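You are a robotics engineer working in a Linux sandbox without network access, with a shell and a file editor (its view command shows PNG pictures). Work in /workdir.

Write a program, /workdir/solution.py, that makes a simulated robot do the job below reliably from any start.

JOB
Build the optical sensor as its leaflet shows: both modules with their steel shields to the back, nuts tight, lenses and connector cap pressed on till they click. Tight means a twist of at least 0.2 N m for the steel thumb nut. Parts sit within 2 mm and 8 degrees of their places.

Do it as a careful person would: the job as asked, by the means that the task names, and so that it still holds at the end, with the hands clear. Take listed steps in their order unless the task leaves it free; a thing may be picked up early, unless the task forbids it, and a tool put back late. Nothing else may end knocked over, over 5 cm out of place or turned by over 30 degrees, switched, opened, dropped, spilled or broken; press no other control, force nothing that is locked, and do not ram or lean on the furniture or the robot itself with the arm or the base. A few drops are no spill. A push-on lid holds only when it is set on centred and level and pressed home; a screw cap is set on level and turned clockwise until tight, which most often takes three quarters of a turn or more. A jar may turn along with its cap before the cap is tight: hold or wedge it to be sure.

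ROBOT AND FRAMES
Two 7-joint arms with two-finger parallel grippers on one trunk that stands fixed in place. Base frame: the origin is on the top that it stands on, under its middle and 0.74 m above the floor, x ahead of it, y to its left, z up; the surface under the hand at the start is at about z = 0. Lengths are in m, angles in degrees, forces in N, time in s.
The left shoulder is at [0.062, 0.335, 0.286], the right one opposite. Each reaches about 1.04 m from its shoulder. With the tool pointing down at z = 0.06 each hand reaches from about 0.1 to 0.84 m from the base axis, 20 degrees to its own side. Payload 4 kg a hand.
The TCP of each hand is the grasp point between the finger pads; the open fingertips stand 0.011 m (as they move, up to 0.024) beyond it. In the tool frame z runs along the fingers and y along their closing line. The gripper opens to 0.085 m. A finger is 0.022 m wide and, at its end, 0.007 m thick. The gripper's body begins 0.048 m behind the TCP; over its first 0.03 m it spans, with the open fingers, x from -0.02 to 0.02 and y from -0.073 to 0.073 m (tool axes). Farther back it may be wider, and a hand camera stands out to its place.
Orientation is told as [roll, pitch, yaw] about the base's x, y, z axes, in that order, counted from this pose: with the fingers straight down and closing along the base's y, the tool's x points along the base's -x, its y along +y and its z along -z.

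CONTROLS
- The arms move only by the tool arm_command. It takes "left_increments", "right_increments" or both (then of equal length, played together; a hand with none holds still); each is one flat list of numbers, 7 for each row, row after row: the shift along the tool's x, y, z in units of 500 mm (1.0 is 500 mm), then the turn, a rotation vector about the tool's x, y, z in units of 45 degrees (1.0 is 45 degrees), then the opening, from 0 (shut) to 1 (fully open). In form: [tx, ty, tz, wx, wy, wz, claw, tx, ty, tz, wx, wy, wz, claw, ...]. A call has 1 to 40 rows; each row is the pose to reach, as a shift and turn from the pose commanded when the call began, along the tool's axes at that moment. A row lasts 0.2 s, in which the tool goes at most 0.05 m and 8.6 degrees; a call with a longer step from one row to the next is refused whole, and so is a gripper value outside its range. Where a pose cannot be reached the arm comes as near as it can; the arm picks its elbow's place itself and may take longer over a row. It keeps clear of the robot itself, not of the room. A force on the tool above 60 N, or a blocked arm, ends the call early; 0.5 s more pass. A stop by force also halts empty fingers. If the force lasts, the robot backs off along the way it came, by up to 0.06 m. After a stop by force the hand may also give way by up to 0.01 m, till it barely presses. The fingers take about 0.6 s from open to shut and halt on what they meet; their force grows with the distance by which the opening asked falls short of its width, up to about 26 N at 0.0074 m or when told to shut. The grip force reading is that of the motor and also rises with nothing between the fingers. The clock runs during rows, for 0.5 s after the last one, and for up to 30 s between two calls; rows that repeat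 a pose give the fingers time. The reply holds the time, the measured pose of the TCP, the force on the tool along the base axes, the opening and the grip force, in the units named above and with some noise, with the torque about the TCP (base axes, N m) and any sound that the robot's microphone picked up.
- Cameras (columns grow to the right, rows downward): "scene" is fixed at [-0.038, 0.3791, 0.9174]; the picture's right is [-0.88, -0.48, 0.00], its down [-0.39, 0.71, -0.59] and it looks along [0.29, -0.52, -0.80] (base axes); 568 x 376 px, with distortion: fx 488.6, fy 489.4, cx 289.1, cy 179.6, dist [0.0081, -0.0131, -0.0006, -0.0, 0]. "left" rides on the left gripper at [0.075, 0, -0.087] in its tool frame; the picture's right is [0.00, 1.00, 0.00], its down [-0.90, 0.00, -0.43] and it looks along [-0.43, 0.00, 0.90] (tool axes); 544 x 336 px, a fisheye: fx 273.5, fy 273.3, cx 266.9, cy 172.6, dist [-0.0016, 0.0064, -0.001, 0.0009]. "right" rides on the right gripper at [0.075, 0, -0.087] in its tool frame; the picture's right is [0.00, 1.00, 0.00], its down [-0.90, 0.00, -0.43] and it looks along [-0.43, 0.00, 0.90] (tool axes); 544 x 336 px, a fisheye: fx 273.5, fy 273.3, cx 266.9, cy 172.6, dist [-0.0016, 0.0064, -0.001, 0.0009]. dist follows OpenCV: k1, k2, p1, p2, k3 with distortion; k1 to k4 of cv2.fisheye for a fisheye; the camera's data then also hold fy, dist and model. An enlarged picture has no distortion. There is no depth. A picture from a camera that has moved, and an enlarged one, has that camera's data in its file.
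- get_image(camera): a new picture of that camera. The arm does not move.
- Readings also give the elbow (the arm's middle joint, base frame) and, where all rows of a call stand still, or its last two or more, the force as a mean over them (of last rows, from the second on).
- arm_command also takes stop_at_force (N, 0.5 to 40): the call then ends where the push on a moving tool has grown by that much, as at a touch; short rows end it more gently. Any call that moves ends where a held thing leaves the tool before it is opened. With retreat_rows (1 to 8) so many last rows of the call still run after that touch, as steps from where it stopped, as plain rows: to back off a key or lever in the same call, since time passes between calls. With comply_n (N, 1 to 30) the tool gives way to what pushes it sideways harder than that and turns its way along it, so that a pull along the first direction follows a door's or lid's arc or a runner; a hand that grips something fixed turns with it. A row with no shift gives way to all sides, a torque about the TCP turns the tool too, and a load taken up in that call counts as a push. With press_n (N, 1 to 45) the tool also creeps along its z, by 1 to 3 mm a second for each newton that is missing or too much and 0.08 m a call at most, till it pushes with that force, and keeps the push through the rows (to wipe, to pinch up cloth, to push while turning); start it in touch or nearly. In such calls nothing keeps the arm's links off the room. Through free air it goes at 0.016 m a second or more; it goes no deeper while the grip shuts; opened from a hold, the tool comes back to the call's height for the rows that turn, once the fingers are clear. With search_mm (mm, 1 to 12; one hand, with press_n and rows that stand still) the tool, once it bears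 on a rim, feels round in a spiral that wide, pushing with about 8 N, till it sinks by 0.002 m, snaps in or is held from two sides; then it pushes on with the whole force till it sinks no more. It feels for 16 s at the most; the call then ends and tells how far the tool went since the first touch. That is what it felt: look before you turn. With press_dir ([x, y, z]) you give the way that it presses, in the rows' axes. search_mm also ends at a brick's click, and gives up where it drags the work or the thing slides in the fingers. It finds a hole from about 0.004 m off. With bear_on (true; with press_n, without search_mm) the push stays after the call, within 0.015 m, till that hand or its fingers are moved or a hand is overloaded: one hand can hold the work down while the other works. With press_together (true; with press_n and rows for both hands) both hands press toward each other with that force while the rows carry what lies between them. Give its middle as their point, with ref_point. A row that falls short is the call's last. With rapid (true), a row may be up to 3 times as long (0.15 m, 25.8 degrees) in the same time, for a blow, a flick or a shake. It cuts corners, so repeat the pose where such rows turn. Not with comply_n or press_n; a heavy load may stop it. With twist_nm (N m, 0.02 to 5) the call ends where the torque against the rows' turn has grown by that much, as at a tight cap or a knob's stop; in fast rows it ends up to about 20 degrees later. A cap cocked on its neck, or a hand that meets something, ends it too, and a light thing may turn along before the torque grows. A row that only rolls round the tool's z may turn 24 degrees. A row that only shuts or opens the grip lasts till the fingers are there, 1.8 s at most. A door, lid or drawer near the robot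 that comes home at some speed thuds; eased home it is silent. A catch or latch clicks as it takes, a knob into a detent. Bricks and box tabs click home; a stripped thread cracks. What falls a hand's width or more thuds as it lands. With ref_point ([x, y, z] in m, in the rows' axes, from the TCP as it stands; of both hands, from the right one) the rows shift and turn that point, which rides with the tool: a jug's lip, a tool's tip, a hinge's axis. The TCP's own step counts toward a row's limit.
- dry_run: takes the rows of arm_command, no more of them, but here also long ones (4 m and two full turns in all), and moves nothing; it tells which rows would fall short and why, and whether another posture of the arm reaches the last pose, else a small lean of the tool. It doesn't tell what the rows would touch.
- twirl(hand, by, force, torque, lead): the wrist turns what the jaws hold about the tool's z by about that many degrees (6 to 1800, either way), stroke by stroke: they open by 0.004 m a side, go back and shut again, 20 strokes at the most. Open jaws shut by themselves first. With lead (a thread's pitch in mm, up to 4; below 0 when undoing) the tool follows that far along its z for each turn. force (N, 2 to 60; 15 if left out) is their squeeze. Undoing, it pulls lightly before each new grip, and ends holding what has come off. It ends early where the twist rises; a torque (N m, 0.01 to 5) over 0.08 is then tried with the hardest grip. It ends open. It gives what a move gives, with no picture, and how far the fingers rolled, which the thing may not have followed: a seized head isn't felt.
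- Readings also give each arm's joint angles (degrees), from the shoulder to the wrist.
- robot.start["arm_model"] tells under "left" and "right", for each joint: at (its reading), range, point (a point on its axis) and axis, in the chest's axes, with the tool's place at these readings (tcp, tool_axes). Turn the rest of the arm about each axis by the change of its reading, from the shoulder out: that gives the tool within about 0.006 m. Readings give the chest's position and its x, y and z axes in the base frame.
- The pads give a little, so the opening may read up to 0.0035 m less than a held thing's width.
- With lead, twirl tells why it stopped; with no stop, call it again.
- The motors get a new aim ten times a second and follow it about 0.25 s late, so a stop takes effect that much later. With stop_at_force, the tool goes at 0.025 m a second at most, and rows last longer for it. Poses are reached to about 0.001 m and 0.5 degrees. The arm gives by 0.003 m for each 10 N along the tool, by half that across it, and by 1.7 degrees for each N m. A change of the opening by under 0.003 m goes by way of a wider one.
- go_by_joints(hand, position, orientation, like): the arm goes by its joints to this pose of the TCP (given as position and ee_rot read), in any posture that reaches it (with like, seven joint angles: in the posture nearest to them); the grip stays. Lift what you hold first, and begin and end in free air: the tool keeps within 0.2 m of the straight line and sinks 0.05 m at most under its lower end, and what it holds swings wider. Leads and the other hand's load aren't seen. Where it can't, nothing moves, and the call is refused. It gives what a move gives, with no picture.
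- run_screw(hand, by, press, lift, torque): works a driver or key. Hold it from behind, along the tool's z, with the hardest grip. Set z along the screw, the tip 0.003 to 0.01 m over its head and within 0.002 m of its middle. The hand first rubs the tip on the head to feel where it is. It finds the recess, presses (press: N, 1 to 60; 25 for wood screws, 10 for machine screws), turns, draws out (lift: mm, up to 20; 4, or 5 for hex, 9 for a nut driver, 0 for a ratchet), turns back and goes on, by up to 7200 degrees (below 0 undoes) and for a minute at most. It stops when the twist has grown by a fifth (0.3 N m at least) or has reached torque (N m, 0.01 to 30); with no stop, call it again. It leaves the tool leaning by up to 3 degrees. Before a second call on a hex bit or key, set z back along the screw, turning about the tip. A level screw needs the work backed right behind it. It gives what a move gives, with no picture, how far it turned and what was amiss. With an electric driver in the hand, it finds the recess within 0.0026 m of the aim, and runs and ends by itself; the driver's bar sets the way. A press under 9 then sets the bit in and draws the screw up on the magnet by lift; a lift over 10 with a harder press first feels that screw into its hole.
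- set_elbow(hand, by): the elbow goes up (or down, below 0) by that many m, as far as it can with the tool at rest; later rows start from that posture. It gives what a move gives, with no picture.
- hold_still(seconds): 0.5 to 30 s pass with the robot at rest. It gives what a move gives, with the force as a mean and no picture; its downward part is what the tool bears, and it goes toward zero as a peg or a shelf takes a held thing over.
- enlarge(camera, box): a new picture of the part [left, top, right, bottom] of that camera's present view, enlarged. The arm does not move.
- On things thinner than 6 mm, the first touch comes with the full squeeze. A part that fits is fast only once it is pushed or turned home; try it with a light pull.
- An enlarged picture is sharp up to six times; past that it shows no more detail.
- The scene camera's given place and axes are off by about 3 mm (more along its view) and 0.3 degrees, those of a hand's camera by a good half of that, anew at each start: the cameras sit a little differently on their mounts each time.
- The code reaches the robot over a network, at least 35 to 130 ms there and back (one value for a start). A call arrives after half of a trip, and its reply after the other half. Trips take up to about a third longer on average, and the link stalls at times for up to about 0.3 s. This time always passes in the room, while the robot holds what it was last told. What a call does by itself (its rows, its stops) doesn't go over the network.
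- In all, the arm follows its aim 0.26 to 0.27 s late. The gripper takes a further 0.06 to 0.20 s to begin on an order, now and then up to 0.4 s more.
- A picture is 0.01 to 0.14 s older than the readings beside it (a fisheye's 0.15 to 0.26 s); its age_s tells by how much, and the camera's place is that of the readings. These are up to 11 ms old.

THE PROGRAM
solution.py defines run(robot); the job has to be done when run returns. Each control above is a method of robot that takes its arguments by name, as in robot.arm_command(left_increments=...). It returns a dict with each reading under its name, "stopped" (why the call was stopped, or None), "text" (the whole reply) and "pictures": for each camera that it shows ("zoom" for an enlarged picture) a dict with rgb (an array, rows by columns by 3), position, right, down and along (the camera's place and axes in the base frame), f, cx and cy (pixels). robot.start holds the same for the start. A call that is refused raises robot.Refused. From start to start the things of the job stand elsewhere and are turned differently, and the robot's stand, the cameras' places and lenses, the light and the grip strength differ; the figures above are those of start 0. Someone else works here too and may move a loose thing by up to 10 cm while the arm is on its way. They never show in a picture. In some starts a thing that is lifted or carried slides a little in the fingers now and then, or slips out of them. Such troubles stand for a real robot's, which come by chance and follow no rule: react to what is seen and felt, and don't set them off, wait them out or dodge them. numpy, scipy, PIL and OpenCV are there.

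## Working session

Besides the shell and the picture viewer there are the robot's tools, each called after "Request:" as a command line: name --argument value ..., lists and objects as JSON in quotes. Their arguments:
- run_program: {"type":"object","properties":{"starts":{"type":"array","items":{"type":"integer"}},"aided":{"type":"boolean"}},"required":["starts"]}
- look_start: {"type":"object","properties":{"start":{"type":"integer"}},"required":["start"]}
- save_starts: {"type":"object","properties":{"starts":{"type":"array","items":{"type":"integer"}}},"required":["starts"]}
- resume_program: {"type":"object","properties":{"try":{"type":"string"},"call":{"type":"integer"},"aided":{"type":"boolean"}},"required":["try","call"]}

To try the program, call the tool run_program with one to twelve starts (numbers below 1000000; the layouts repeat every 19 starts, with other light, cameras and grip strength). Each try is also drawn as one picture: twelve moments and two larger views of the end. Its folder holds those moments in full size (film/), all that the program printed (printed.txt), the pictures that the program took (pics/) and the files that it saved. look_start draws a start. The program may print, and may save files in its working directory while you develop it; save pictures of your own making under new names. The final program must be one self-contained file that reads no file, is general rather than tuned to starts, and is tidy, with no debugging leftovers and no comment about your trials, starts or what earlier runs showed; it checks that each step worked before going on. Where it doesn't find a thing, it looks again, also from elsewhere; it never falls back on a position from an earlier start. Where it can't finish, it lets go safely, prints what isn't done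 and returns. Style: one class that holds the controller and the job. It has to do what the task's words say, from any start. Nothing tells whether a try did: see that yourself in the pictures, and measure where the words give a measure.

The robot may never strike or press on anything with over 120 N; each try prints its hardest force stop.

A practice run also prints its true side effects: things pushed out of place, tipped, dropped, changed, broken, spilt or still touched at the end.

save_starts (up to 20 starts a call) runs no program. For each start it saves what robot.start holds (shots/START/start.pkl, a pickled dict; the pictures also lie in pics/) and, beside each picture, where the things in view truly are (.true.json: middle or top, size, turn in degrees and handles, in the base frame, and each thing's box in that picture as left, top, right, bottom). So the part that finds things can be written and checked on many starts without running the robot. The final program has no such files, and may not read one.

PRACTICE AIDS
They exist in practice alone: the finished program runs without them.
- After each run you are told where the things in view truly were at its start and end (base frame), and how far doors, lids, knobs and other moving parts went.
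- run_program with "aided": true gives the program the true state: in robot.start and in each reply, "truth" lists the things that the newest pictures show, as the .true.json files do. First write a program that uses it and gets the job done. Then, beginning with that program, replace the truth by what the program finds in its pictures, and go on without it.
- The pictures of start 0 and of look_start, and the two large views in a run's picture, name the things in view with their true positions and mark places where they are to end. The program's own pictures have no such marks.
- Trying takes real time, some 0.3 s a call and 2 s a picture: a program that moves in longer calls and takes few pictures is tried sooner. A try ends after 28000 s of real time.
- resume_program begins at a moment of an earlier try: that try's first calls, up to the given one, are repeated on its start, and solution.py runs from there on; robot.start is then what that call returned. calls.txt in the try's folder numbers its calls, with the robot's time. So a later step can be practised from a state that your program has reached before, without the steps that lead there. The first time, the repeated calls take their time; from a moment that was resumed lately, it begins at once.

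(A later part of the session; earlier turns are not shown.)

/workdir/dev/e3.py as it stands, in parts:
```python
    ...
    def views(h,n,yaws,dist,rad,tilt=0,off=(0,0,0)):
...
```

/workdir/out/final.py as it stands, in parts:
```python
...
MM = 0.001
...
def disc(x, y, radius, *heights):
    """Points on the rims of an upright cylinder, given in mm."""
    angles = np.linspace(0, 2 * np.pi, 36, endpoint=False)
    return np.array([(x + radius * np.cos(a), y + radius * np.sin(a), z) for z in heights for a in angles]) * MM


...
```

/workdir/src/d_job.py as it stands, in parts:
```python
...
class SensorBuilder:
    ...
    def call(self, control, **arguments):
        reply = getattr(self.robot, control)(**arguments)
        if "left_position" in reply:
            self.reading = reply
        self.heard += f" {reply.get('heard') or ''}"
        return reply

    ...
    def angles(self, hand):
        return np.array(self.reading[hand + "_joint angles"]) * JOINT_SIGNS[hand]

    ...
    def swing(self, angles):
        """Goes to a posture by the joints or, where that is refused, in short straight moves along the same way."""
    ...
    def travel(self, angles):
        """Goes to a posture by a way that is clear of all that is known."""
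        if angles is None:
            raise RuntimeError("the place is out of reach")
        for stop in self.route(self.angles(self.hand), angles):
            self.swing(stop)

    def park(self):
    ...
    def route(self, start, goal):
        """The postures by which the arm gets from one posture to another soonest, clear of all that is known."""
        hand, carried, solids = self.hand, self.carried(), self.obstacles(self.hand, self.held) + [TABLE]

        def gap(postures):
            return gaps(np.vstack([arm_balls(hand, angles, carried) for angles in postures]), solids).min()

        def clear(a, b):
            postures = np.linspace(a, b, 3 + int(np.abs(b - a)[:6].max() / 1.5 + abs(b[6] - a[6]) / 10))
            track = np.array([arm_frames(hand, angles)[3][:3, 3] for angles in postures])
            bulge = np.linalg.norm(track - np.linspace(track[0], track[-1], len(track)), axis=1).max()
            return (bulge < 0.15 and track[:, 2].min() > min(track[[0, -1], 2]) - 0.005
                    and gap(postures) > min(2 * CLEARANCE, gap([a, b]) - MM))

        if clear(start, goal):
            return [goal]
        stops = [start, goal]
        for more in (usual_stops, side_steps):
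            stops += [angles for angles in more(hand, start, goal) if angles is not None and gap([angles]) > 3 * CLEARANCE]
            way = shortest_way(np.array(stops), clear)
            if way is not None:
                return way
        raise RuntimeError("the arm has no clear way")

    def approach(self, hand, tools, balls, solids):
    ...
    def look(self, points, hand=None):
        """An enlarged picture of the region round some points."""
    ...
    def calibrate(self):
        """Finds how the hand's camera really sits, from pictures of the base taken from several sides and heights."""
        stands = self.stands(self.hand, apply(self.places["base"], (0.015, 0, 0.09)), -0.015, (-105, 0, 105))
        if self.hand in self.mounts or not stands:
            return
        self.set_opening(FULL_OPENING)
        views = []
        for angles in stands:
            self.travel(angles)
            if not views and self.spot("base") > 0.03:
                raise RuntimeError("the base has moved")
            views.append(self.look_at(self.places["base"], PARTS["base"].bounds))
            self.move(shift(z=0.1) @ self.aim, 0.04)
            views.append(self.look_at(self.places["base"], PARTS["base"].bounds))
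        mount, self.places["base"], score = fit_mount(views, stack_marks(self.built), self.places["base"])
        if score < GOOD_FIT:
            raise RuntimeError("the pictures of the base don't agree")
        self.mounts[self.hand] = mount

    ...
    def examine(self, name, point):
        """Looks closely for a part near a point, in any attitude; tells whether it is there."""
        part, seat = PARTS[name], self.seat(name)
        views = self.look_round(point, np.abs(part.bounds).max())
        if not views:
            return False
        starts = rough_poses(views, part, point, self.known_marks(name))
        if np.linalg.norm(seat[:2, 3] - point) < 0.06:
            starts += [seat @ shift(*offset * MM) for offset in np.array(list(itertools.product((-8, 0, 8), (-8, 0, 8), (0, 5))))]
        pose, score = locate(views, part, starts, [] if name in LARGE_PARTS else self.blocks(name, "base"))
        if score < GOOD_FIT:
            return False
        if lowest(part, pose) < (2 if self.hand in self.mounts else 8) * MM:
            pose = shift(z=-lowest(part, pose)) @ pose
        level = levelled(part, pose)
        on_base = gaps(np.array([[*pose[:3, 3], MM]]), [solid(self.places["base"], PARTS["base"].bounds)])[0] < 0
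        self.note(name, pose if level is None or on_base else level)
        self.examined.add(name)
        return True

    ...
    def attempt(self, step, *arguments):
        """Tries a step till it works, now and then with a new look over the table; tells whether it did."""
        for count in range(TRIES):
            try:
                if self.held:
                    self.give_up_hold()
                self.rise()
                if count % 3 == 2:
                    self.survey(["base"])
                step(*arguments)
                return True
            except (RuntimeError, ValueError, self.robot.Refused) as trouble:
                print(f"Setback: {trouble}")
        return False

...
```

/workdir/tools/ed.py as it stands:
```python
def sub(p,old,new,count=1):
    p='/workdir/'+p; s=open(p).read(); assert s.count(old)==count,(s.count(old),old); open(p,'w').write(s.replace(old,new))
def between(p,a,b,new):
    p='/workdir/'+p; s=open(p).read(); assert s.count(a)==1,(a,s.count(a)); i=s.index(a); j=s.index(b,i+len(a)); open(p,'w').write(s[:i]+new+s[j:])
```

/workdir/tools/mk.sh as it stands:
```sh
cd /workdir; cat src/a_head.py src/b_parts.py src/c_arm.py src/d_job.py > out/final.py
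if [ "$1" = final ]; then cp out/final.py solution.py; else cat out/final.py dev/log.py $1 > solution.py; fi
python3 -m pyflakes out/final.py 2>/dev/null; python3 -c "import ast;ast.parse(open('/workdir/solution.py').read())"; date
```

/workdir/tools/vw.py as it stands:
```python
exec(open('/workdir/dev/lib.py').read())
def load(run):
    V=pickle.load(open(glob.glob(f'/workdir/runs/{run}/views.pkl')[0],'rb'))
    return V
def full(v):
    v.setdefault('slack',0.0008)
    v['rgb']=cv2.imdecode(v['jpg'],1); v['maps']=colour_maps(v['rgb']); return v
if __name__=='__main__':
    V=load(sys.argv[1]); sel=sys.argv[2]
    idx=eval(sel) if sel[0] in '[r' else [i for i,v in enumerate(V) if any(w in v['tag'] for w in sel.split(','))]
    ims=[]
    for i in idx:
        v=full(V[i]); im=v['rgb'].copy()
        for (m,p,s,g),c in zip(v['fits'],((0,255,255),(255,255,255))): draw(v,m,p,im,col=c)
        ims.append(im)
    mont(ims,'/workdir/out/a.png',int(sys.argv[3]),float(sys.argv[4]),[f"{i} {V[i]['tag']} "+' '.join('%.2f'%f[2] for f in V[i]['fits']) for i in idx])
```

```bash
cd /workdir && python3 - <<'E'
import sys; sys.path.insert(0,'tools')
from ed import *
sub('src/d_job.py','''                return way
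        raise RuntimeError("the arm has no clear way")
''','''                return way
        return None
''')
sub('src/d_job.py','''        """The postures by which the arm gets from one posture to another soonest, clear of all that is known."""''',
'''        """The postures that lead soonest from one posture to another, clear of all that is known; or None."""''')
sub('src/d_job.py','''        if angles is None:
            raise RuntimeError("the place is out of reach")
        for stop in self.route(self.angles(self.hand), angles):
            self.swing(stop)
''','''        way = None if angles is None else self.route(self.angles(self.hand), angles)
        if way is None:
            raise RuntimeError("the arm has no clear way")
        for stop in way:
            self.swing(stop)
''')
sub('src/d_job.py','''            self.travel(angles)
            self.call("hold_still", seconds=0.5)
            view = self.look(disc(*point / MM, size / MM + 55, 0, 40))
            views.append(dict(view, slack=max(view["slack"], MM)))
''','''            if self.route(self.angles(hand), angles) is not None:
                self.travel(angles)
                self.call("hold_still", seconds=0.5)
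                view = self.look(disc(*point / MM, size / MM + 55, 0, 40))
                views.append(dict(view, slack=max(view["slack"], MM)))
''')
sub('src/d_job.py','''        if not views:
            return False
        starts = rough''','''        if len(views) < 2:
            return False
        starts = rough''')
sub('src/d_job.py','except (RuntimeError, ValueError, self.robot.Refused) as trouble','except (RuntimeError, ValueError, cv2.error, self.robot.Refused) as trouble')
E
sh tools/mk.sh; grep -n "PICK board" -A22 runs/030_start55/log.txt | cut -c1-200 | head -50; cat dev/fake.py; cat src/b_parts.py
```

```text
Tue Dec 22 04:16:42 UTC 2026
63:  173 #95 PICK board right lean 15 open 81 from [ -5.6 148.3  -0. ]
64-  182 #96    . go_ l  [429.  265.5 579. ] F [1.1, 0.0, -0.1] w64.8 g0  
65-  184 #97    . arm l  [429.4 265.2 578.9] F [0.0, -0.1, 0.0] w0.1 g24  
66-  185 #98    . arm r  [ 429.8 -264.8  579.1] F [-0.1, 0.4, 0.2] w81.8 g0  
67-  188 #99    . go_ r  [498.5 -50.2 339.7] F [-0.7, -0.1, 0.7] w82.2 g0  
68-  192 #100    . go_ r  [ -5.6 148.2  88.4] F [0.0, 0.0, 0.1] w81.9 g0  
69-  193 #102 spot board v34 s=0.98 moved [-0.3 -2.8 -0.2] 
70-  194 #103    . arm r  [ -4.7 144.6  88.7] F [-0.6, 0.2, -0.6] w81.9 g0  
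71-  196 #104    . arm r {'stop_at_force': 5} [ -4.2 144.7  49.1] F [-0.8, -0.5, 0.2] w81.8 g0  
72-  199 #105    . arm r {'stop_at_force': 4} [ -3.4 145.3  18.8] F [0.3, 0.3, -0.5] w81.8 g0  
73-  201 #106    . arm r  [ -3.1 145.5  18.9] F [-0.3, -0.4, 0.1] w71.9 g30  
74-  202 #107    . arm r  [ -4.9 145.7  29.4] F [-0.2, -0.4, -0.7] w71.9 g29  
75-  204 #108    . arm r  [ -4.4 144.6  86.8] F [-0.1, -0.6, -0.2] w0.0 g24  stopped in row 3 (right hand): the held thing left the tool; the commanded pose is now the measured one
76-  204 #108 SETBACK RuntimeError('the board has left the fingers')
77-  206 #109    . arm r  [ -4.7 145.4 112.1] F [0.1, 1.0, -0.6] w0.0 g24  
78-  207 #110    . arm r  [ -4.5 144.6 137.2] F [-0.1, -0.1, -0.8] w0.0 g24  
79-  208 #111    . arm r  [ -4.5 143.9 146.6] F [0.4, -0.1, -0.4] w0.0 g24  
80-  211 #112    . go_ r  [183.3  61.4 199.9] F [0.2, 0.3, -0.3] w0.0 g24  
81-  214 #113    . go_ r  [ 429.7 -265.1  579. ] F [-0.1, -0.5, 0.1] w0.0 g24  
82-  215 #114    . arm r  [ 429.6 -265.1  579.1] F [-0.1, -0.4, -0.3] w0.0 g24  
83-  216 #115    . arm l  [429.4 265.2 578.9] F [-0.1, -0.3, 0.1] w85.2 g0  
84-  221 #116    . go_ l  [194.7  61.9 199.7] F [-0.6, -0.3, 0.5] w85.2 g0  
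85-  225 #117    . go_ l  [-17.5 153.  146.2] F [-0.6, 0.5, 0.6] w85.2 g0  
exec(open('/workdir/dev/lib.py').read())
WALL={0:-.75,1:-.7,10:-.6,14:-.6,15:-.45,17:-.65,2:-.74,5:-.75,6:-.45,9:-.55,16:-.45}
class Fake:
    class Refused(Exception): pass
    def __init__(s,k):
        s.start=pickle.load(open(f'/workdir/shots/{k}/start.pkl','rb')); s.r=dict(s.start); s.t=0; s.n=0
    def put(s,h,a):
        T=arm_frames(h,a)[3]; s.r={**s.r,h+'_position':T[:3,3],h+'_joint angles':a*JOINT_SIGNS[h],h+'_ee_rot':Rotation.from_matrix((T@DOWN)[:3,:3]).as_euler('xyz',True),'stopped':None,'heard':'snap'}; return s.r
    def go_by_joints(s,hand,like,**k):
        s.t+=0.7+np.abs(np.subtract(like,s.r[hand+'_joint angles'])).max()/20; s.n+=1; return s.put(hand,np.array(like)*JOINT_SIGNS[hand])
    def arm_command(s,**k):
        h='left' if 'left_increments' in k else 'right'; rows=np.reshape(k[h+'_increments'],(-1,7)); r=rows[-1]; s.t+=0.6+0.2*len(rows)
        a0=np.array(s.r[h+'_joint angles'])*JOINT_SIGNS[h]
        a=arm_angles(h,arm_frames(h,a0)[3]@twist(np.r_[r[:3]*.5,np.radians(r[3:6]*45)]))
        if a is None: print('   unreachable row',a0); a=a0
        s.put(h,a); s.r[h+'_gripper_width']=max(r[6]*0.085,s.w); return s.r
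    def hold_still(s,seconds): s.t+=seconds; return s.r
    def twirl(s,**k): s.t+=180; s.w=0; return {**s.r,'stopped':'twist','fingers rolled':2200}
class B(SensorBuilder):
    def survey(s,wanted):
        if s.places: return
        T=things(s.k); 
        for n in PARTS: s.note(n,tposes(T,n)[n=='second nut'])
        P=tposes(T,'leaflet')[0]; s.places['leaflet']=P@FACE
        w=WALL.get(s.k,min(-0.45,min(p[1,3] for p in s.places.values())-0.15))
        s.room+=[solid(P,box(-2000,2000,190,500,0,2000)),solid(shift(y=w),box(-2000,2000,-500,0,0,2000),0.02)]
    def spot(s,n,m=0): s.lost.discard(n); return 0
    def look_at(s,*a): pass
    def measure_grip(s): return True
    def measure_seat(s,n): return s.seat(n)
    def inspect(s,n): return True
    def take(s,n,hold,w):
        s.robot.w=w; tilt=lean_of(s.aim); s.log.append(s.hand[0].upper()+(f'~{tilt:.0f}' if tilt>1 else '')); super().take(n,hold,w)
    def release(s): super().release(); s.robot.w=0
    def ferry(s,n,way): s.log.append(f'[{n}'); super().ferry(n,way); s.log.append(f'{way[3][0,3]:.2f},{way[3][1,3]:.2f} t{tilt_of(way[3]):.0f}]')
    def route(s,a,b):
        r=super().route(a,b); s.via+=len(r)-1; return r
fit_mount=lambda v,m,p:(shift(),p,1)
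if __name__=='__main__':
  for k in map(int,sys.argv[1:]) if sys.argv[1:] else range(19):
    r=Fake(k); r.w=0; b=B(r); b.k=k; b.log=[]; b.via=0; t0=time.time(); _p=print
    print=lambda *a:None if 'is built' in str(a) else _p('  ',*a)
    b.build(); print=_p; print(k,'cpu %.0f sim %.0f swings %d via %d'%(time.time()-t0,r.t,r.n,b.via),' '.join(b.log),flush=True)


# ---------------------------------------------------------------- the things of the job
# Each frame lies in the middle of its part's underside. On the base, x points to the connector and y to the back.

def part(bounds, colour, marks, seat=(0, 0, 0), entry=0, tips=0, turns=(0, 180), alike=360, body=None, more=(),
         blocks=None, handles=None, levels=(0,)):
    """Describes a thing; lengths outside the shapes are in mm.

    bounds: a box round it
    marks: outlines that show from above, as (corners, colour, side of the colour)
    seat: its place on the base
    entry: the height at which it may first touch on the way there
    tips: the fingertips' height on it
    turns: how the hand may stand to the base to set it in, best first
    alike: the turn after which it looks the same; under 90 it is round
    body: its outline from any side, if not the first mark; it may have a colour of its own
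    more: further marks that tell which side is up
    blocks: boxes that fit it more closely than its bounds
    handles: boxes on which it can be pinched, each with the axes along which the fingers may close (o: any diameter)
    levels: the heights on which it may lie loose
    """
    body, is_round = body or marks[0], alike < 90
    waist = box(-1000, 1000, -1000, 1000, -0.1, 0.1)[[0, -1]] + (0, 0, bounds[-1, 2] / 2)
    faces = [(*mark, waist) for mark in [*marks, *more] if mark is not body]
    return SimpleNamespace(
        bounds=bounds, colour=colour, marks=marks, seat=shift(*np.array(seat) * MM), entry=entry * MM, tips=tips * MM,
        turns=turns, alike=alike, round=is_round, all_round=[body, *faces], reversible=not faces,
        hull=disc(0, 0, bounds[-1, 0] / MM, 0, bounds[-1, 2] / MM) if is_round else bounds, blocks=blocks or [bounds],
        handles=handles or [(bounds, "oz" if is_round else "xyz")], levels=np.array(levels) * MM)


def module(colour, x):
    marks = [(box(-7.2, 7.2, -12.75, 12.75, 0.6, 6.8), colour, 1), (box(-5.5, 5.5, 2.1, 11.1, 7.7, 8.7), colour, -1),
             (disc(0, -4, 2.7, 8.6), colour, -1)]
    return part(box(-7.5, 7.5, -13, 13, 0, 9), colour, marks, (x, 0, 20), 25, 3.2, (0, 180, 90, 270))


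def nut(x):
    marks = [(disc(0, 0, 11.9, 15), "light", 0), (disc(0, 0, 3.8, 15), "light", -1)]
    more = [(disc(0, 0, 11.9, 3), "light", 0), (disc(0, 0, 7.2, 0), "light", 0), (disc(0, 0, 3.8, 0), "light", -1)]
    return part(box(-12.2, 12.2, -12.2, 12.2, 0, 15), "steel", marks, (x, 0, 42.6), 57, 4, range(0, 360, 30), 15,
                (disc(0, 0, 11.9, 3, 15), "light", 0), more)


def lens(colour, x):
    barrel, glass, spigot = disc(0, 0, 11.7, 2.4, 14.1), disc(0, 0, 8.8, 17.3), disc(0, 0, 7.7, 0, 2.4)
    marks = [(np.r_[barrel, disc(0, 0, 11.3, 17)], colour, 1), (glass, colour, -1), (glass, "black", 1)]
    return part(box(-12, 12, -12, 12, 0, 18), colour, marks, (x, 0, 39.3), 45, 7, alike=15,
                more=[(spigot, colour, -1), (spigot, "black", 1)])


PARTS = {
    "base": part(box(-64, 103, -28, 28, 0, 58), "blue",
                 [(box(-63.7, 63.7, -27.7, 27.7, 1.2, 7.2), "blue", 1), (box(55, 102.7, -14.7, 14.7, 1.2, 7.2), "blue", 1),
                  (np.r_[disc(88, 0, 9.1, 8, 12), disc(88, 0, 5.7, 20)], "blue", -1),
                  (box(-35, 35, -19, 19, 12), "light", 1)], tips=1, handles=[(box(-48, 64, -28, 28, 0, 8), "y")],
                 blocks=[box(-64, 64, -28, 28, 0, 8), box(-36, 36, -20, 20, 0, 12), box(64, 103, -15, 15, 0, 8),
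                         box(79, 97, -9, 9, 0, 20), box(-55, -49, -3, 3, 0, 58), box(49, 55, -3, 3, 0, 58)]),
    "gasket": part(box(-64, 64, -28, 28, 0, 5), "orange", [(box(-64, 64, -27.9, 27.9, 1.5, 5), "orange", 1)],
                   (0, 0, 8), 57, 0.7, alike=180, levels=(10, 0),
                   handles=[(box(-64, 64, -28, 28, 0, 5), "yz"), (box(-64, -39, -6, 6, 0, 5), "x"),
                            (box(39, 64, -6, 6, 0, 5), "x")]),
    "board": part(box(-36, 36, -20, 20, 0, 12), "green",
                  [(box(-36, 36, -20, 20, 8), "green", 1), (box(-25, -13, -10, 10, 8.3), "red", 1),
                   (box(13, 25, -10, 10, 8.3), "yellow", 1)], (0, 0, 12), 22, 2,
                  body=(box(-36, 36, -20, 20, 0, 8), "dark", 1), blocks=[box(-36, 36, -20, 20, 0, 8)],
                  handles=[(box(-36, 36, -20, 20, 0, 8), "xyz")]),
    "red module": module("red", -19),
    "yellow module": module("yellow", 19),
    "baffle": part(box(-4, 4, -16.5, 16.5, 0, 17), "black", [(box(-3.7, 3.7, -16.2, 16.2, 0, 16.5), "black", 1)],
                   (0, 0, 20), 29, 11, (90, 270, 0, 180), 180),
    "hood": part(box(-64, 64, -28, 28, 0, 30), "blue",
                 [(box(-64, 64, -28, 28, 1, 30), "blue", 1), (disc(-19, 0, 15, 30.2), "red", 1),
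                  (disc(19, 0, 15, 30.2), "yellow", 1)], (0, 0, 13), 57, 12),
    "first nut": nut(-52),
    "second nut": nut(52),
    "red lens": lens("red", -19),
    "yellow lens": lens("yellow", 19),
    "cap": part(box(-10, 10, -10, 10, 0, 17), "black",
                [(np.r_[disc(0, 0, 9.6, 0, 14.5), disc(0, 0, 8, 17)], "black", 1)], (88, 0, 11.1), 21, 7, alike=15,
                more=[(disc(0, 0, 6.8, 0), "light", -1), (disc(0, 0, 7.8, 17), "light", 1)]),
}
THINGS = {
    **PARTS,
    "rest": part(box(-56, 56, -31, 31, 0, 10), "grey", [(box(-56, 56, -31, 31, 0, 10), "grey", 1)],
                 blocks=[box(-56, -38, -31, 31, 0, 10), box(38, 56, -31, 31, 0, 10), box(-38, 38, -14, 14, 0, 2)]),
    "leaflet": part(box(-224, 224, -52, 318, -162, 16), "any", [(box(-212, 212, 0, 306, 0), "any", 1)],
                    blocks=[box(-212, 212, -10, 306, -150, 0)]),
}

# The leaflet leans back on its lower edge; it is known by its figure "from above".
FACE = turn("x", 61.5)
FIGURE = part(box(8, 190, 0, 40, 0, 72), "blue",
              [(apply(FACE, corners), colour, 1) for corners, colour in (
                  (box(8, 148, 19, 82, 0), "blue"), (box(140, 190, 34, 67, 0), "blue"),
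                  (disc(57, 50, 16, 0), "red"), (disc(99, 50, 16, 0), "yellow"))])


def turned_like(part, pose, other):
    """A part's pose, with such turns as don't show chosen nearest to another pose."""
    yaw = yaw_of(np.linalg.inv(pose) @ other)
    return pose @ turn("z", yaw if part.round else round(yaw / part.alike) * part.alike)


def apart(part, pose, other):
    """How far a part's corners lie apart in two poses, at most."""
    corners = apply(turned_like(part, pose, other), part.bounds)
    return np.linalg.norm(corners - apply(other, part.bounds), axis=1).max()


def lowest(part, pose):
    return apply(pose, part.hull)[:, 2].min()


def on_table(part, pose):
    """A part in the attitude of a pose, with its middle over the origin and its lowest point on the table."""
    return shift(*-apply(pose, part.bounds.mean(0))[:2], -lowest(part, pose)) @ pose


def levelled(part, pose):
    """The pose in which a part lies loose, flat and upright, if that is about how it lies; else None."""
    poses = [flat(*pose[:2, 3], level, yaw_of(pose)) for level in part.levels]
    return next((level for level in poses if apart(part, pose, level) < 3 * MM), None)


def stack_marks(names, shown=PARTS):
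    """The marks of some of the parts that are built together, in the base's frame, with the boxes that cover them."""
    marks = []
    for name in names:
        part = PARTS[name]
        cover = apply(part.seat, part.bounds[[0, -1]]) + np.array([(0.5, 0.5, 0), (-0.5, -0.5, -1.5)]) * MM
        marks = [(*mark, cover) for mark in marks if not np.all((mark[0] > cover[0]) & (mark[0] < cover[1]))]
        marks += [(apply(part.seat, corners), colour, sign) for corners, colour, sign in part.marks if name in shown]
    return marks


# ---------------------------------------------------------------- finding things

PATCH_LEVELS = {"black": (0.4, 0.55), "steel": (0.06,)}


def holes(view):
    """How much darker each pixel is than the darkest spot of a nut's face round it."""
    radius = int(0.0075 * view["f"] * -view["pose"][2, 2] / view["pose"][2, 3]) + 1
    ring = cv2.circle(np.zeros((2 * radius + 1,) * 2, np.uint8), (radius, radius), radius, 1)
    return cv2.erode(view["maps"]["light"], ring) - view["maps"]["light"]


def footprint(view, pixels, height):
    """Middle, sides (the longer first) and heading of the least rectangle round pixels, cast on a level plane."""
    middle, sides, heading = cv2.minAreaRect(np.float32(on_plane(view, pixels, height)[:, :2] / MM))
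    return np.array(middle) * MM, np.sort(sides)[::-1] * MM, heading + 90 * (sides[0] < sides[1])


def patches(view, colour):
    """The outlines of a picture's patches of a colour, in pixels."""
    amount = holes(view) if colour == "steel" else view["maps"][colour]
    for least in PATCH_LEVELS.get(colour, (0.1, 0.22)):
        mask = cv2.morphologyEx(np.uint8(amount > least), cv2.MORPH_CLOSE, np.ones((5, 5), np.uint8))
        for contour in cv2.findContours(mask, cv2.RETR_LIST, cv2.CHAIN_APPROX_NONE)[0]:
            if len(contour) > 5:
                yield contour[:, 0]


def guesses(view, part, level, possible=lambda point: True):
    """Poses on a level in which a part would show as one of the picture's patches of its colour."""
    body = np.vstack([corners for corners, colour, sign in part.marks if colour == part.colour and sign > 0]
                     or [part.marks[-1][0]])
    height = level + body[:, 2].mean()
    found = []
    for pixels in patches(view, part.colour):
        middle, sides, heading = footprint(view, pixels, height)
        if not 0.4 < sides[0] / np.ptp(body[:, :2], axis=0).max() < 2 or not possible(np.r_[middle, height]):
            continue
        for yaw in heading + np.arange(0, part.alike, 45 if part.alike == 180 else 90):
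            pose = flat(*middle, level, yaw)
            for _ in range(2):
                own_middle, own_sides, _ = footprint(view, project(view, apply(pose, body))[0], height)
                pose = shift(*middle - own_middle) @ pose
            if np.all(np.abs(sides - own_sides) < 0.25 * own_sides + 4 * MM) and not any(
                    apart(part, pose, other) < 3 * MM for other in found):
                found.append(pose)
    return found


def stray(view, colour, known):
    """Where a picture shows a colour that nothing known explains (1), where not (-1), and where it can't tell (0).

    Steel shows by its glints and edges. known holds marks, each with its thing's pose; the hand is known too.
    """
    maps = view["maps"]
    strongest = np.max([maps[hue] for hue in HUES], 0)
    if colour == "steel":
        detail = np.abs(maps["light"] - cv2.GaussianBlur(maps["light"], (0, 0), 3))
        shown = np.clip(cv2.GaussianBlur(detail * (strongest < 0.12), (0, 0), 5) / 0.02 - 1, -1, 1)
    else:
        shown = (maps[colour] >= (np.maximum(strongest, 0.12) if colour in HUES else 0.45)) * 2.0 - 1
    explained = np.zeros(shown.shape, np.uint8)
    for (corners, own, sign, *_), pose in known:
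        hull = cv2.convexHull(np.int32(project(view, apply(pose, corners))[0]))
        cv2.fillConvexPoly(explained, hull, int(colour == "steel" or sign >= 0 and own in (colour, "any")))
    for pixel, depth, radius in zip(*project(view, view["balls"][:, :3]), view["balls"][:, 3]):
        if depth > 2 * radius:
            cv2.circle(explained, np.int32(pixel), int(radius * view["f"] / depth), 1, cv2.FILLED)
    explained = cv2.dilate(explained, np.ones((21, 21) if colour == "steel" else (9, 9), np.uint8))
    return cv2.GaussianBlur(np.float32(np.where(explained, np.minimum(shown, 0), shown)), (0, 0), 2)


def signs_of(view, part, known):
    """Where a picture shows one of a part's colours astray."""
    return np.max([stray(view, colour, known) for colour in {part.colour, part.all_round[0][1]} - {"light"}], 0)


def traces(view, part, known):
    """The points on the table at which a picture shows a stray patch in a part's colours."""
    _, _, stats, middles = cv2.connectedComponentsWithStats(np.uint8(signs_of(view, part, known) > 0.3))
    points = on_plane(view, middles[1:][stats[1:, cv2.CC_STAT_AREA] > 20], 0.008)
    return list(points[in_sight(view, points)])


def rough_poses(views, part, point, known, count=1500):
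    """Poses near a point in which a part's rims lie on its colour in all pictures, by random search."""
    maps = [signs_of(view, part, known) for view in views]
    low, high = part.all_round[0][0].min(0), part.all_round[0][0].max(0)
    rim = disc(0, 0, 1000, 1, -1)[::3] * (1, 1, 1000)
    if not part.round:
        rim[:, :2] /= np.abs(rim[:, :2]).max(1, keepdims=True)
    rim, random = rim * ((high - low) / 2 - 1.5 * MM), np.random.default_rng(0)

    def worth(turns, middles):
        points = rim @ turns.as_matrix().transpose(0, 2, 1) + middles[:, None]
        shown = sum(np.nan_to_num(sample(image, project(view, points)[0]), nan=-0.3) for view, image in zip(views, maps))
        height = points[..., 2].min(1)
        return shown.mean(1) / len(views) + 100 * np.minimum(height, 0) - 2 * height

    turns = Rotation.random(count, random_state=random)
    middles = random.uniform((-0.06, -0.06, 0), (0.06, 0.06, 0.06), (count, 3)) + (*point[:2], 0)
    best = worth(turns, middles)
    for step in np.geomspace(1, 0.08, 120):
        steps = random.normal(size=(2, count, 3)) * step * (random.random((2, count, 1)) < 0.7)
        new_turns, new_middles = Rotation.from_rotvec(0.7 * steps[0]) * turns, middles + 0.02 * steps[1]
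        new = worth(new_turns, new_middles)
        better = new > best
        turns[better], middles[better], best[better] = new_turns[better], new_middles[better], new[better]
    order = np.argsort(-best)
    varied = order[np.sort(np.unique(np.round(middles[order] / 0.01), axis=0, return_index=True)[1])[:16]]
    poses = [twist(np.r_[middles[k], turns[k].as_rotvec()]) for k in {*order[:20], *varied}]
    if part.round:
        attitudes = [shift()] + [turn("z", yaw) @ turn("x", 90) for yaw in range(0, 180, 45)]
        poses += [shift(*middles[k]) @ attitude for k in varied for attitude in attitudes]
    return [pose @ shift(*-(low + high) / 2) for pose in poses]


def squared(pose):
    """A pose tipped about its origin till the most upright of its axes is upright."""
    axis = np.argmax(np.abs(pose[2, :3]))
    tip = np.cross(pose[:3, axis] * np.sign(pose[2, axis]), (0, 0, 1))
    return pose @ twist(np.r_[0, 0, 0, tip @ pose[:3, :3]])


TUMBLED = np.array([0.02, 0.02, 0.01, 0.5, 0.5, 0.5])


def locate(views, part, starts, solids):
    """The pose, in any attitude, in which a part best explains the pictures' edges, and its score.

    Its middle has to lie outside the solids.
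    """
    def refined(poses, reaches):
        fits = [fit(views, part.all_round, pose, TUMBLED, reaches) for pose in poses]
        fits = [found for found in fits if gaps(np.array([[*(found[0] @ middle)[:3, 3], 2 * MM]]), solids)[0] > 0]
        return sorted(fits, key=lambda found: -tally(views, part.all_round, found[0]) @ (1.7, -0.7))

    middle = shift(*part.bounds.mean(0))
    flips = [middle @ turn("x", x) @ turn("z", z) @ np.linalg.inv(middle) for x in (0, 180) for z in (0, 180)]
    likeliest = [pose for pose, _ in refined(starts, (6, 4, 2.5, 1.5))[:6]]
    likeliest += [squared(pose @ middle) @ np.linalg.inv(middle) for pose in likeliest[:3]]
    pose, score = [*refined([pose @ flip for pose in likeliest for flip in flips], (3, 2, 1.5, 1, 1)), (shift(), 0)][0]
    if part.round:
        pose = pose @ turn("z", np.degrees(np.arctan2(pose[2, 1], pose[2, 0])))
    return pose @ flips[2] if part.reversible and pose[2, 2] < 0 else pose, score


def wall_foot(view):
    """The y of the dark line along which the table meets the wall on the right."""
    ys = np.arange(-0.36, -0.86, -0.002)
    grid = np.array([[(x, y, 0) for y in ys] for x in np.linspace(0.25, 0.55, 30)])
    light = np.percentile(np.nan_to_num(sample(view["maps"]["light"], project(view, grid)[0])), 75, axis=0)
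    dip = np.minimum(light[:-16], light[16:]) - light[8:-8]
    return ys[8 + np.argmax(dip)] if dip.max() > 0.15 else ys[-1]
```

```bash
cd /workdir && sed -i 's/s.via+=len(r)-1; return r/s.via+=0 if r is None else len(r)-1; return r/' dev/fake.py && (python3 dev/fake.py 17 > out/fake17.txt 2>&1 &) ; grep -n "SETBACK\|EXAM\|PICK\|PUT\|BUILT" runs/030_start59/log.txt | cut -c1-170 | head -30; grep -n "open 33" -A14 runs/030_start59/log.txt | cut -c1-260 | head -60
```

```text
18:   90 #47 PICK gasket right lean 0 open 72 from [462.1  95.   10. ]
31:  118 #61 SETBACK RuntimeError('the gasket has left the fingers')
39:  150 #76 EXAM gasket v28 s=1.00 tilt 0 low 0 rel [ 15.3 -69.8  -7.5]  
40:  150 #76 PICK gasket right lean 0 open 34 from [ 325.  -462.5    0. ]
48:  179 #83 SETBACK RuntimeError("the fingers didn't close on the gasket as they should")
60:  240 #119 EXAM gasket v50 s=1.00 tilt 0 low -2 rel [   3.9 -106.7   -9.4]  
61:  240 #119 PICK gasket right lean 0 open 72 from [ 290.9 -479.8    0. ]
69:  271 #126 SETBACK RuntimeError('the gasket has left the fingers')
79:  306 #143 EXAM gasket v54 s=1.00 tilt 0 low -1 rel [   2.8 -108.7   -9.1]  
80:  306 #143 PICK gasket right lean 0 open 72 from [ 288.7 -480.5    0. ]
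100:  358 #165 BUILT gasket
101:  358 #165 PICK board right lean 0 open 56 from [171.1  12.7   0. ]
124:  398 #192 BUILT board
125:  398 #192 PICK red module right lean 0 open 42 from [ 352.8 -147.4   -0. ]
148:  440 #219 BUILT red module
149:  440 #219 PICK yellow module right lean 15 open 35 from [114.9 233.3  -0. ]
160:  471 #230 PUT yellow module [140. 220.   0.] tilt 0 lean 15
170:  497 #240 PICK yellow module right lean 0 open 42 from [139.2 219.8  -0. ]
195:  536 #269 BUILT yellow module
196:  536 #269 PICK baffle right lean 0 open 24 from [380.5 -65.6  -0. ]
219:  573 #296 BUILT baffle
220:  573 #296 PICK hood right lean 0 open 72 from [ 456.2 -200.2   -0. ]
243:  616 #323 BUILT hood
244:  616 #323 PICK first nut right lean 0 open 40 from [ 309.2 -218.     0. ]
270:  825 #353 BUILT first nut
271:  825 #353 PICK second nut right lean 0 open 40 from [ 243.3 -549.    -0. ]
296: 1047 #382 BUILT second nut
297: 1047 #382 PICK red lens left lean 15 open 33 from [ 165.2 -285.8   -0. ]
310: 1093 #395 PUT red lens [ 300. -240.    0.] tilt 0 lean 15
321: 1115 #406 PICK red lens right lean 0 open 40 from [ 300.3 -239.8    0. ]
297: 1047 #382 PICK red lens left lean 15 open 33 from [ 165.2 -285.8   -0. ]
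298- 1072 #383    . go_ r  [ 429.  -265.   579.1] F [0.3, -0.2, 0.0] w37.2 g0  
299- 1073 #384    . arm r  [ 429.  -265.1  579.1] F [-1.1, -0.3, 0.2] w0.1 g21  
300- 1074 #385    . arm l  [429.  265.  579.3] F [0.3, -0.8, -0.9] w33.0 g0  
301- 1079 #386    . go_ l  [521.9  92.  339.9] F [0.2, -0.8, 0.4] w33.0 g0  
302- 1083 #387    . go_ l  [ 164.6 -286.5   97.3] F [-0.3, 0.4, -0.6] w33.0 g0  
303- 1084 #389 spot red lens v106 s=1.00 moved [2.7 2.6 4. ] 
304- 1085 #390    . arm l  [ 164.4 -283.1   97.8] F [-0.1, -0.4, -1.2] w33.0 g0  
305- 1087 #391    . arm l {'stop_at_force': 5} [ 163.9 -282.3   57. ] F [-0.6, 0.4, 0.7] w33.0 g0  
306- 1090 #392    . arm l {'stop_at_force': 4} [ 163.6 -282.8   27.2] F [-1.1, -0.6, 0.1] w33.0 g0  
307- 1091 #393    . arm l  [ 163.5 -282.7   27. ] F [0.5, -0.5, -0.1] w24.1 g27  
308- 1092 #394    . arm l  [ 163.6 -282.6   37.6] F [-0.3, -0.1, -0.6] w24.1 g27  
309- 1093 #395    . arm l  [ 163.6 -282.9   95.2] F [-1.4, 0.1, -0.2] w24.1 g27  
310- 1093 #395 PUT red lens [ 300. -240.    0.] tilt 0 lean 15
311- 1096 #396    . go_ l  [ 299.5 -240.6   96.9] F [0.6, -0.5, -0.1] w24.1 g27  
--
344: 1150 #432 PICK yellow lens left lean 0 open 33 from [ 185.2 -236.6   -0. ]
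345- 1175 #433    . go_ r  [ 429.1 -265.5  579.3] F [0.7, 1.0, 0.4] w32.5 g0  
346- 1177 #434    . arm r  [ 429.1 -265.4  579.3] F [-0.7, -0.3, 0.1] w0.1 g21  
347- 1178 #435    . arm l  [429.3 264.9 579. ] F [0.8, -0.6, -0.5] w32.6 g0  
348- 1183 #436    . go_ l  [570.1 230.  339.6] F [-0.8, -0.1, 0.9] w32.6 g0  
349- 1188 #437    . go_ l  [ 184.5 -236.6   93.9] F [0.2, 0.3, 0.2] w32.6 g0  
350- 1189 #439 spot yellow lens v114 s=0.99 moved [ 2.   2.  -1.9] 
351- 1190 #440    . arm l  [ 184.  -234.3   95.2] F [0.0, 0.0, 0.3] w32.6 g0  
352- 1192 #441    . arm l {'stop_at_force': 5} [ 184.  -233.4   53.8] F [-0.9, -0.8, 0.1] w32.6 g0  
353- 1196 #442    . arm l {'stop_at_force': 4} [ 183.8 -234.7   25. ] F [-0.1, -0.5, -0.6] w32.6 g0  
354- 1196 #443    . arm l  [ 183.9 -234.7   25.2] F [1.1, -0.2, 0.7] w24.1 g27  
355- 1198 #444    . arm l  [ 183.7 -234.3   35.2] F [-0.6, 0.0, 0.1] w24.1 g27  
356- 1199 #445    . arm l  [ 183.9 -233.9   96.6] F [0.2, 0.5, -0.1] w24.1 g26  
357- 1199 #445 PUT yellow lens [ 280. -200.    0.] tilt 0 lean 0
358- 1201 #446    . go_ l  [ 280.8 -200.7   94.9] F [-0.4, -0.2, 0.5] w24.1 g27  
```

```bash
cd /workdir && sed -n 18,100p runs/030_start59/log.txt | cut -c1-260; cat tools/vs.py; python3 tools/vs.py 030 "59:28,59:29,59:30,59:31,59:32,59:50,59:51,59:52" 4 0.6
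```

```text
   90 #47 PICK gasket right lean 0 open 72 from [462.1  95.   10. ]
   92 #48    . arm r  [ 380.3 -398.   188.8] F [-0.4, 0.0, 0.5] w72.4 g0  
   99 #49    . go_ r  [462.8  94.8  91. ] F [-0.2, -0.1, -0.1] w72.4 g0  
  100 #51 spot gasket v26 s=1.00 moved [-1.1  2.1 -0.2] 
  101 #52    . arm r  [460.   95.2  90.4] F [-1.4, -0.3, -0.4] w72.4 g0  
  103 #53    . arm r {'stop_at_force': 5} [458.3  94.2  60.5] F [0.4, 0.6, -0.1] w72.4 g0  
  106 #54    . arm r {'stop_at_force': 4} [459.2  95.   29. ] F [0.4, 0.6, -0.3] w72.4 g0  
  107 #56 spot gasket v27 s=1.00 moved [-0.3 -0.  -0. ] 
  109 #57    . arm r  [459.3  95.4  29.4] F [1.1, 0.5, 0.1] w56.1 g27  
  110 #58    . arm r  [459.6  94.1  39.9] F [-0.4, -0.1, -0.5] w56.1 g27  
  112 #59    . arm r  [460.1  94.9  90.7] F [0.5, 0.0, 0.2] w56.1 g27  
  115 #60    . go_ r  [ 466.2 -274.5  200.4] F [-0.6, -0.3, 0.1] w56.1 g27  
  118 #61    . go_ r  [ 313.4 -463.7   94.4] F [-0.6, -0.5, 0.3] w0.2 g21  stopped (right hand): the held thing left the tool; the commanded pose is now the measured one
  118 #61 SETBACK RuntimeError('the gasket has left the fingers')
  119 #62    . arm r  [ 314.1 -463.3  118.9] F [0.2, 0.9, 0.9] w0.2 g22  
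  120 #63    . arm r  [ 313.9 -465.2  172.6] F [-0.4, 0.0, 0.3] w0.2 g22  
  122 #64    . arm r  [ 313.7 -464.9  171.9] F [0.1, 0.3, -0.6] w85.0 g0  
  129 #65    . go_ r  [ 298.7 -466.8  173.8] F [-0.2, 0.0, 0.3] w85.0 g0  
  136 #68    . go_ r  [ 316.5 -478.   173.8] F [0.5, -0.6, 0.4] w85.0 g0  
  142 #71    . go_ r  [ 327.3 -459.6  174.2] F [-0.5, -0.5, 0.6] w85.0 g0  
  149 #74    . go_ r  [ 309.2 -448.9  173.6] F [-0.1, 0.3, -1.1] w85.0 g0  
  150 #76 EXAM gasket v28 s=1.00 tilt 0 low 0 rel [ 15.3 -69.8  -7.5]  
  150 #76 PICK gasket right lean 0 open 34 from [ 325.  -462.5    0. ]
  166 #77    . arm r  [ 309.3 -448.9  173.5] F [0.8, -0.3, -0.9] w33.4 g0  
  170 #78    . go_ r  [ 363.9 -496.    95.1] F [-0.9, 0.3, 0.1] w33.4 g0  
  171 #79    . arm r  [ 363.8 -496.    95. ] F [-0.4, 0.2, 0.6] w33.4 g0  
  173 #80    . arm r {'stop_at_force': 5} [ 364.4 -496.2   54.8] F [0.5, 0.2, 0.4] w33.4 g0  
  176 #81    . arm r {'stop_at_force': 4} [ 364.1 -496.1   28.1] F [0.0, 0.4, 1.4] w33.4 g0  stopped in row 12 (right hand): the force on the tool changed by as much as was asked; the commanded pose now 
  178 #82    . arm r  [ 364.8 -496.2   28.8] F [1.0, 0.3, 1.7] w0.0 g22  
  179 #83    . arm r  [ 363.9 -496.2   28. ] F [-0.3, 0.3, 0.4] w34.1 g0  
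  179 #83 SETBACK RuntimeError("the fingers didn't close on the gasket as they should")
  181 #84    . arm r  [ 363.4 -496.3   53.3] F [-0.4, 0.0, 0.6] w34.1 g0  
  182 #85    . arm r  [ 363.1 -495.    95.3] F [-0.4, 0.0, 0.2] w34.1 g0  
  182 #85 survey ['base']
  187 #86    . go_ r  [ 428.9 -264.8  579.6] F [0.2, -0.2, -0.7] w34.1 g0  
  188 #87    . arm r  [ 429.1 -264.9  579.4] F [-0.3, -0.8, -0.2] w0.1 g22  
  189 #106 surveyed v32..49
  212 #107    . arm r  [ 429.1 -264.9  579.4] F [-0.7, -0.4, -0.2] w85.2 g0  
  219 #108    . go_ r  [ 310.5 -466.3  174.2] F [0.3, -0.4, -0.1] w85.2 g0  
  226 #111    . go_ r  [ 328.5 -477.2  174. ] F [0.6, 0.5, -0.1] w85.2 g0  
  232 #114    . go_ r  [ 339.5 -459.3  173.9] F [0.6, -0.5, -0.8] w85.2 g0  
  239 #117    . go_ r  [ 321.1 -448.1  173.7] F [-0.9, -0.5, 0.4] w85.2 g0  
  240 #119 EXAM gasket v50 s=1.00 tilt 0 low -2 rel [   3.9 -106.7   -9.4]  
  240 #119 PICK gasket right lean 0 open 72 from [ 290.9 -479.8    0. ]
  253 #120    . arm r  [ 321.1 -448.2  173.6] F [0.3, -0.3, 0.0] w72.4 g0  
  261 #121    . go_ r  [ 291.2 -480.4   90.5] F [0.0, -0.4, -0.2] w72.4 g0  
  262 #122    . arm r  [ 291.3 -480.4   90.6] F [-0.2, 0.4, -0.4] w72.4 g0  
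  264 #123    . arm r {'stop_at_force': 5} [ 290.9 -479.9   49.9] F [-0.4, -0.6, -0.6] w72.4 g0  
  267 #124    . arm r {'stop_at_force': 4} [ 291.9 -479.7   20.3] F [0.0, -0.2, -0.2] w72.4 g0  
  269 #125    . arm r  [ 291.7 -480.    20.1] F [0.0, 0.4, -0.3] w55.8 g27  
  271 #126    . arm r  [ 291.1 -479.5   55.2] F [0.5, -0.1, -0.8] w0.0 g19  stopped in row 9 (right hand): the held thing left the tool; the commanded pose is now the measured one
  271 #126 SETBACK RuntimeError('the gasket has left the fingers')
  273 #127    . arm r  [ 291.4 -478.7   81. ] F [0.7, 0.2, 0.7] w0.0 g19  
  274 #128    . arm r  [ 290.5 -478.5   94.6] F [0.9, 1.1, -1.0] w0.0 g20  
  275 #129    . arm r  [ 291.6 -479.6  120.2] F [0.9, 0.3, -0.3] w0.0 g20  
  276 #130    . arm r  [ 290.9 -480.1  175.8] F [-0.6, 0.9, -0.4] w0.0 g19  
  278 #131    . arm r  [ 290.7 -480.3  175.1] F [0.0, -0.6, -0.5] w85.1 g0  
  285 #132    . go_ r  [ 276.1 -483.   174. ] F [0.5, -0.5, -0.6] w85.1 g0  
  292 #135    . go_ r  [ 294.6 -493.7  173.9] F [-0.3, -0.4, 0.7] w85.1 g0  
  298 #138    . go_ r  [ 305.5 -475.6  174.1] F [-0.2, 0.3, 0.6] w85.1 g0  
  305 #141    . go_ r  [ 286.7 -464.5  173.8] F [-0.4, 0.0, -0.5] w85.1 g0  
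  306 #143 EXAM gasket v54 s=1.00 tilt 0 low -1 rel [   2.8 -108.7   -9.1]  
  306 #143 PICK gasket right lean 0 open 72 from [ 288.7 -480.5    0. ]
  317 #144    . arm r  [ 286.7 -464.6  173.6] F [0.3, 0.8, 0.3] w71.9 g0  
  325 #145    . go_ r  [ 288.4 -480.6   90.7] F [-0.2, -0.2, 0.7] w71.9 g0  
  326 #146    . arm r  [ 288.4 -480.6   90.8] F [0.0, -0.3, 0.7] w71.9 g0  
  328 #147    . arm r {'stop_at_force': 5} [ 289.3 -479.8   50.4] F [-0.2, -0.4, 0.2] w71.9 g0  
  331 #148    . arm r {'stop_at_force': 4} [ 288.9 -479.6   19.9] F [0.1, 0.2, -0.2] w71.9 g0  
  333 #149    . arm r  [ 288.6 -480.2   20.2] F [0.9, 0.7, 0.2] w56.1 g27  
  337 #150    . arm r  [ 288.7 -481.7   90.2] F [-0.3, 0.1, 0.1] w56.1 g27  
  338 #151    . go_ r  [ 296.4 -468.4   89.8] F [0.0, -0.8, -0.6] w56.1 g26  
  339 #153 spot base v58 s=0.88 moved [ 0.7 -0.4  0.3] 
  340 #155 seat gasket v59 s=0.83 moved [-0.3 -0.1 -0.2] 
  342 #156    . arm r  [ 363.7 -401.5   90.7] F [0.5, 0.0, 0.3] w56.1 g27  
  343 #158 grip gasket v60 s=1.00 [-0.5  1.   0.1] [-0.1  0.   0. ] 
  345 #159    . arm r {'stop_at_force': 4} [ 363.4 -401.9   79.9] F [0.3, -0.8, -0.3] w56.1 g27  
  353 #160    . arm r {'stop_at_force': 4} [ 364.6 -401.    28.3] F [0.2, 0.2, 0.2] w56.1 g27  stopped in row 36 (right hand): the force on the tool changed by as much as was asked; the commanded pose now 
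  353 #160 lowered gasket: home True height [-0.0]
  354 #161    . arm r  [ 364.6 -401.    28.3] F [-0.3, 0.7, 0.4] w65.3 g0  
  356 #162    . arm r  [ 364.9 -400.9   52.8] F [0.3, 0.2, 0.3] w65.3 g0  
  357 #163    . arm r  [ 363.3 -401.    95.3] F [0.3, 0.2, 0.6] w65.2 g0  
  358 #165 inspect gasket v61 s=0.94/0.98 base [-0.5  0.2 -0.6] own [0.6 0.2 0.2]  
  358 #165 BUILT gasket
exec(open('/workdir/tools/vw.py').read().split("if __name__")[0])
# usage: vs.py RUN "start:view,start:view" cols scale [crop]
ims=[];lab=[];C={}
for it in sys.argv[2].split(','):
    s,i=it.split(':'); V=C.setdefault(s,None) or load(f'{sys.argv[1]}_start{s}'); C[s]=V; v=full(V[int(i)]); im=v['rgb'].copy()
    for (m,p,sc,g),c in zip(v['fits'],((0,255,255),(255,255,255))): draw(v,m,p,im,col=c)
    ims.append(im); lab.append(f"{it} {v['tag']} "+' '.join('%.2f'%f[2] for f in v['fits']))
mont(ims,'/workdir/out/a.png',int(sys.argv[3]),float(sys.argv[4]),lab)
```

View /workdir/out/a.png

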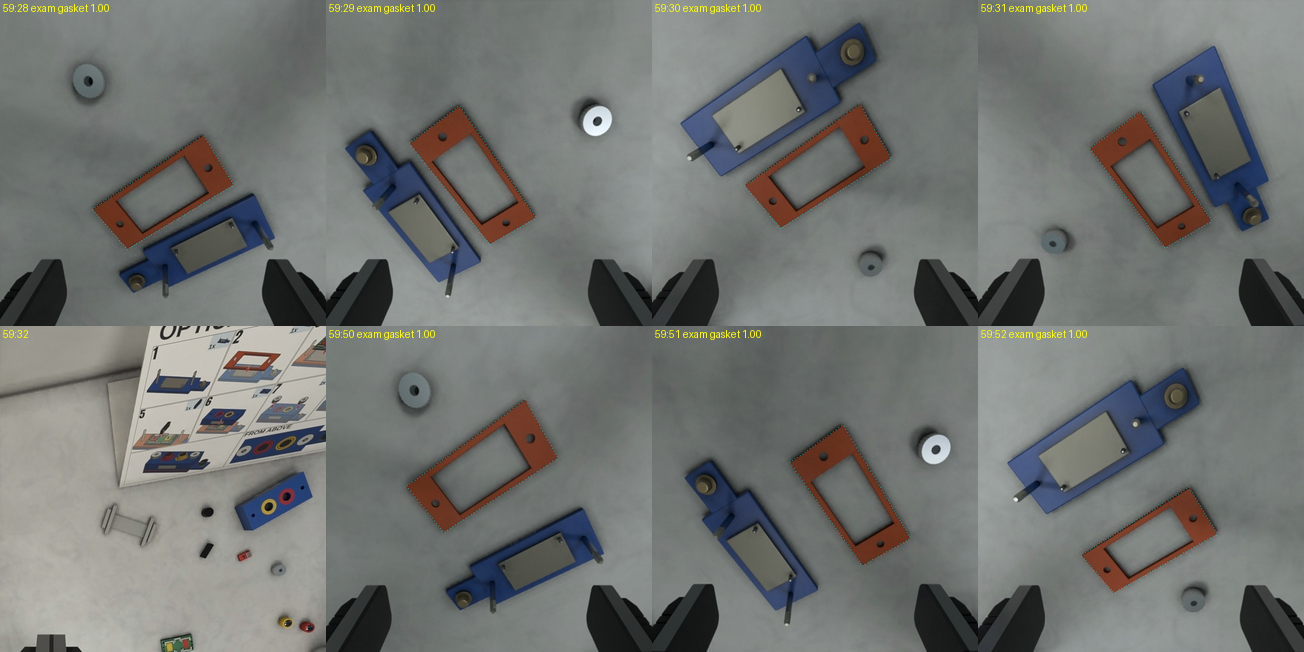

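```bash
cd /workdir && sleep 45; cat out/fake17.txt; sh tools/mk.sh
```

```text
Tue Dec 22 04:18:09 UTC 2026
```

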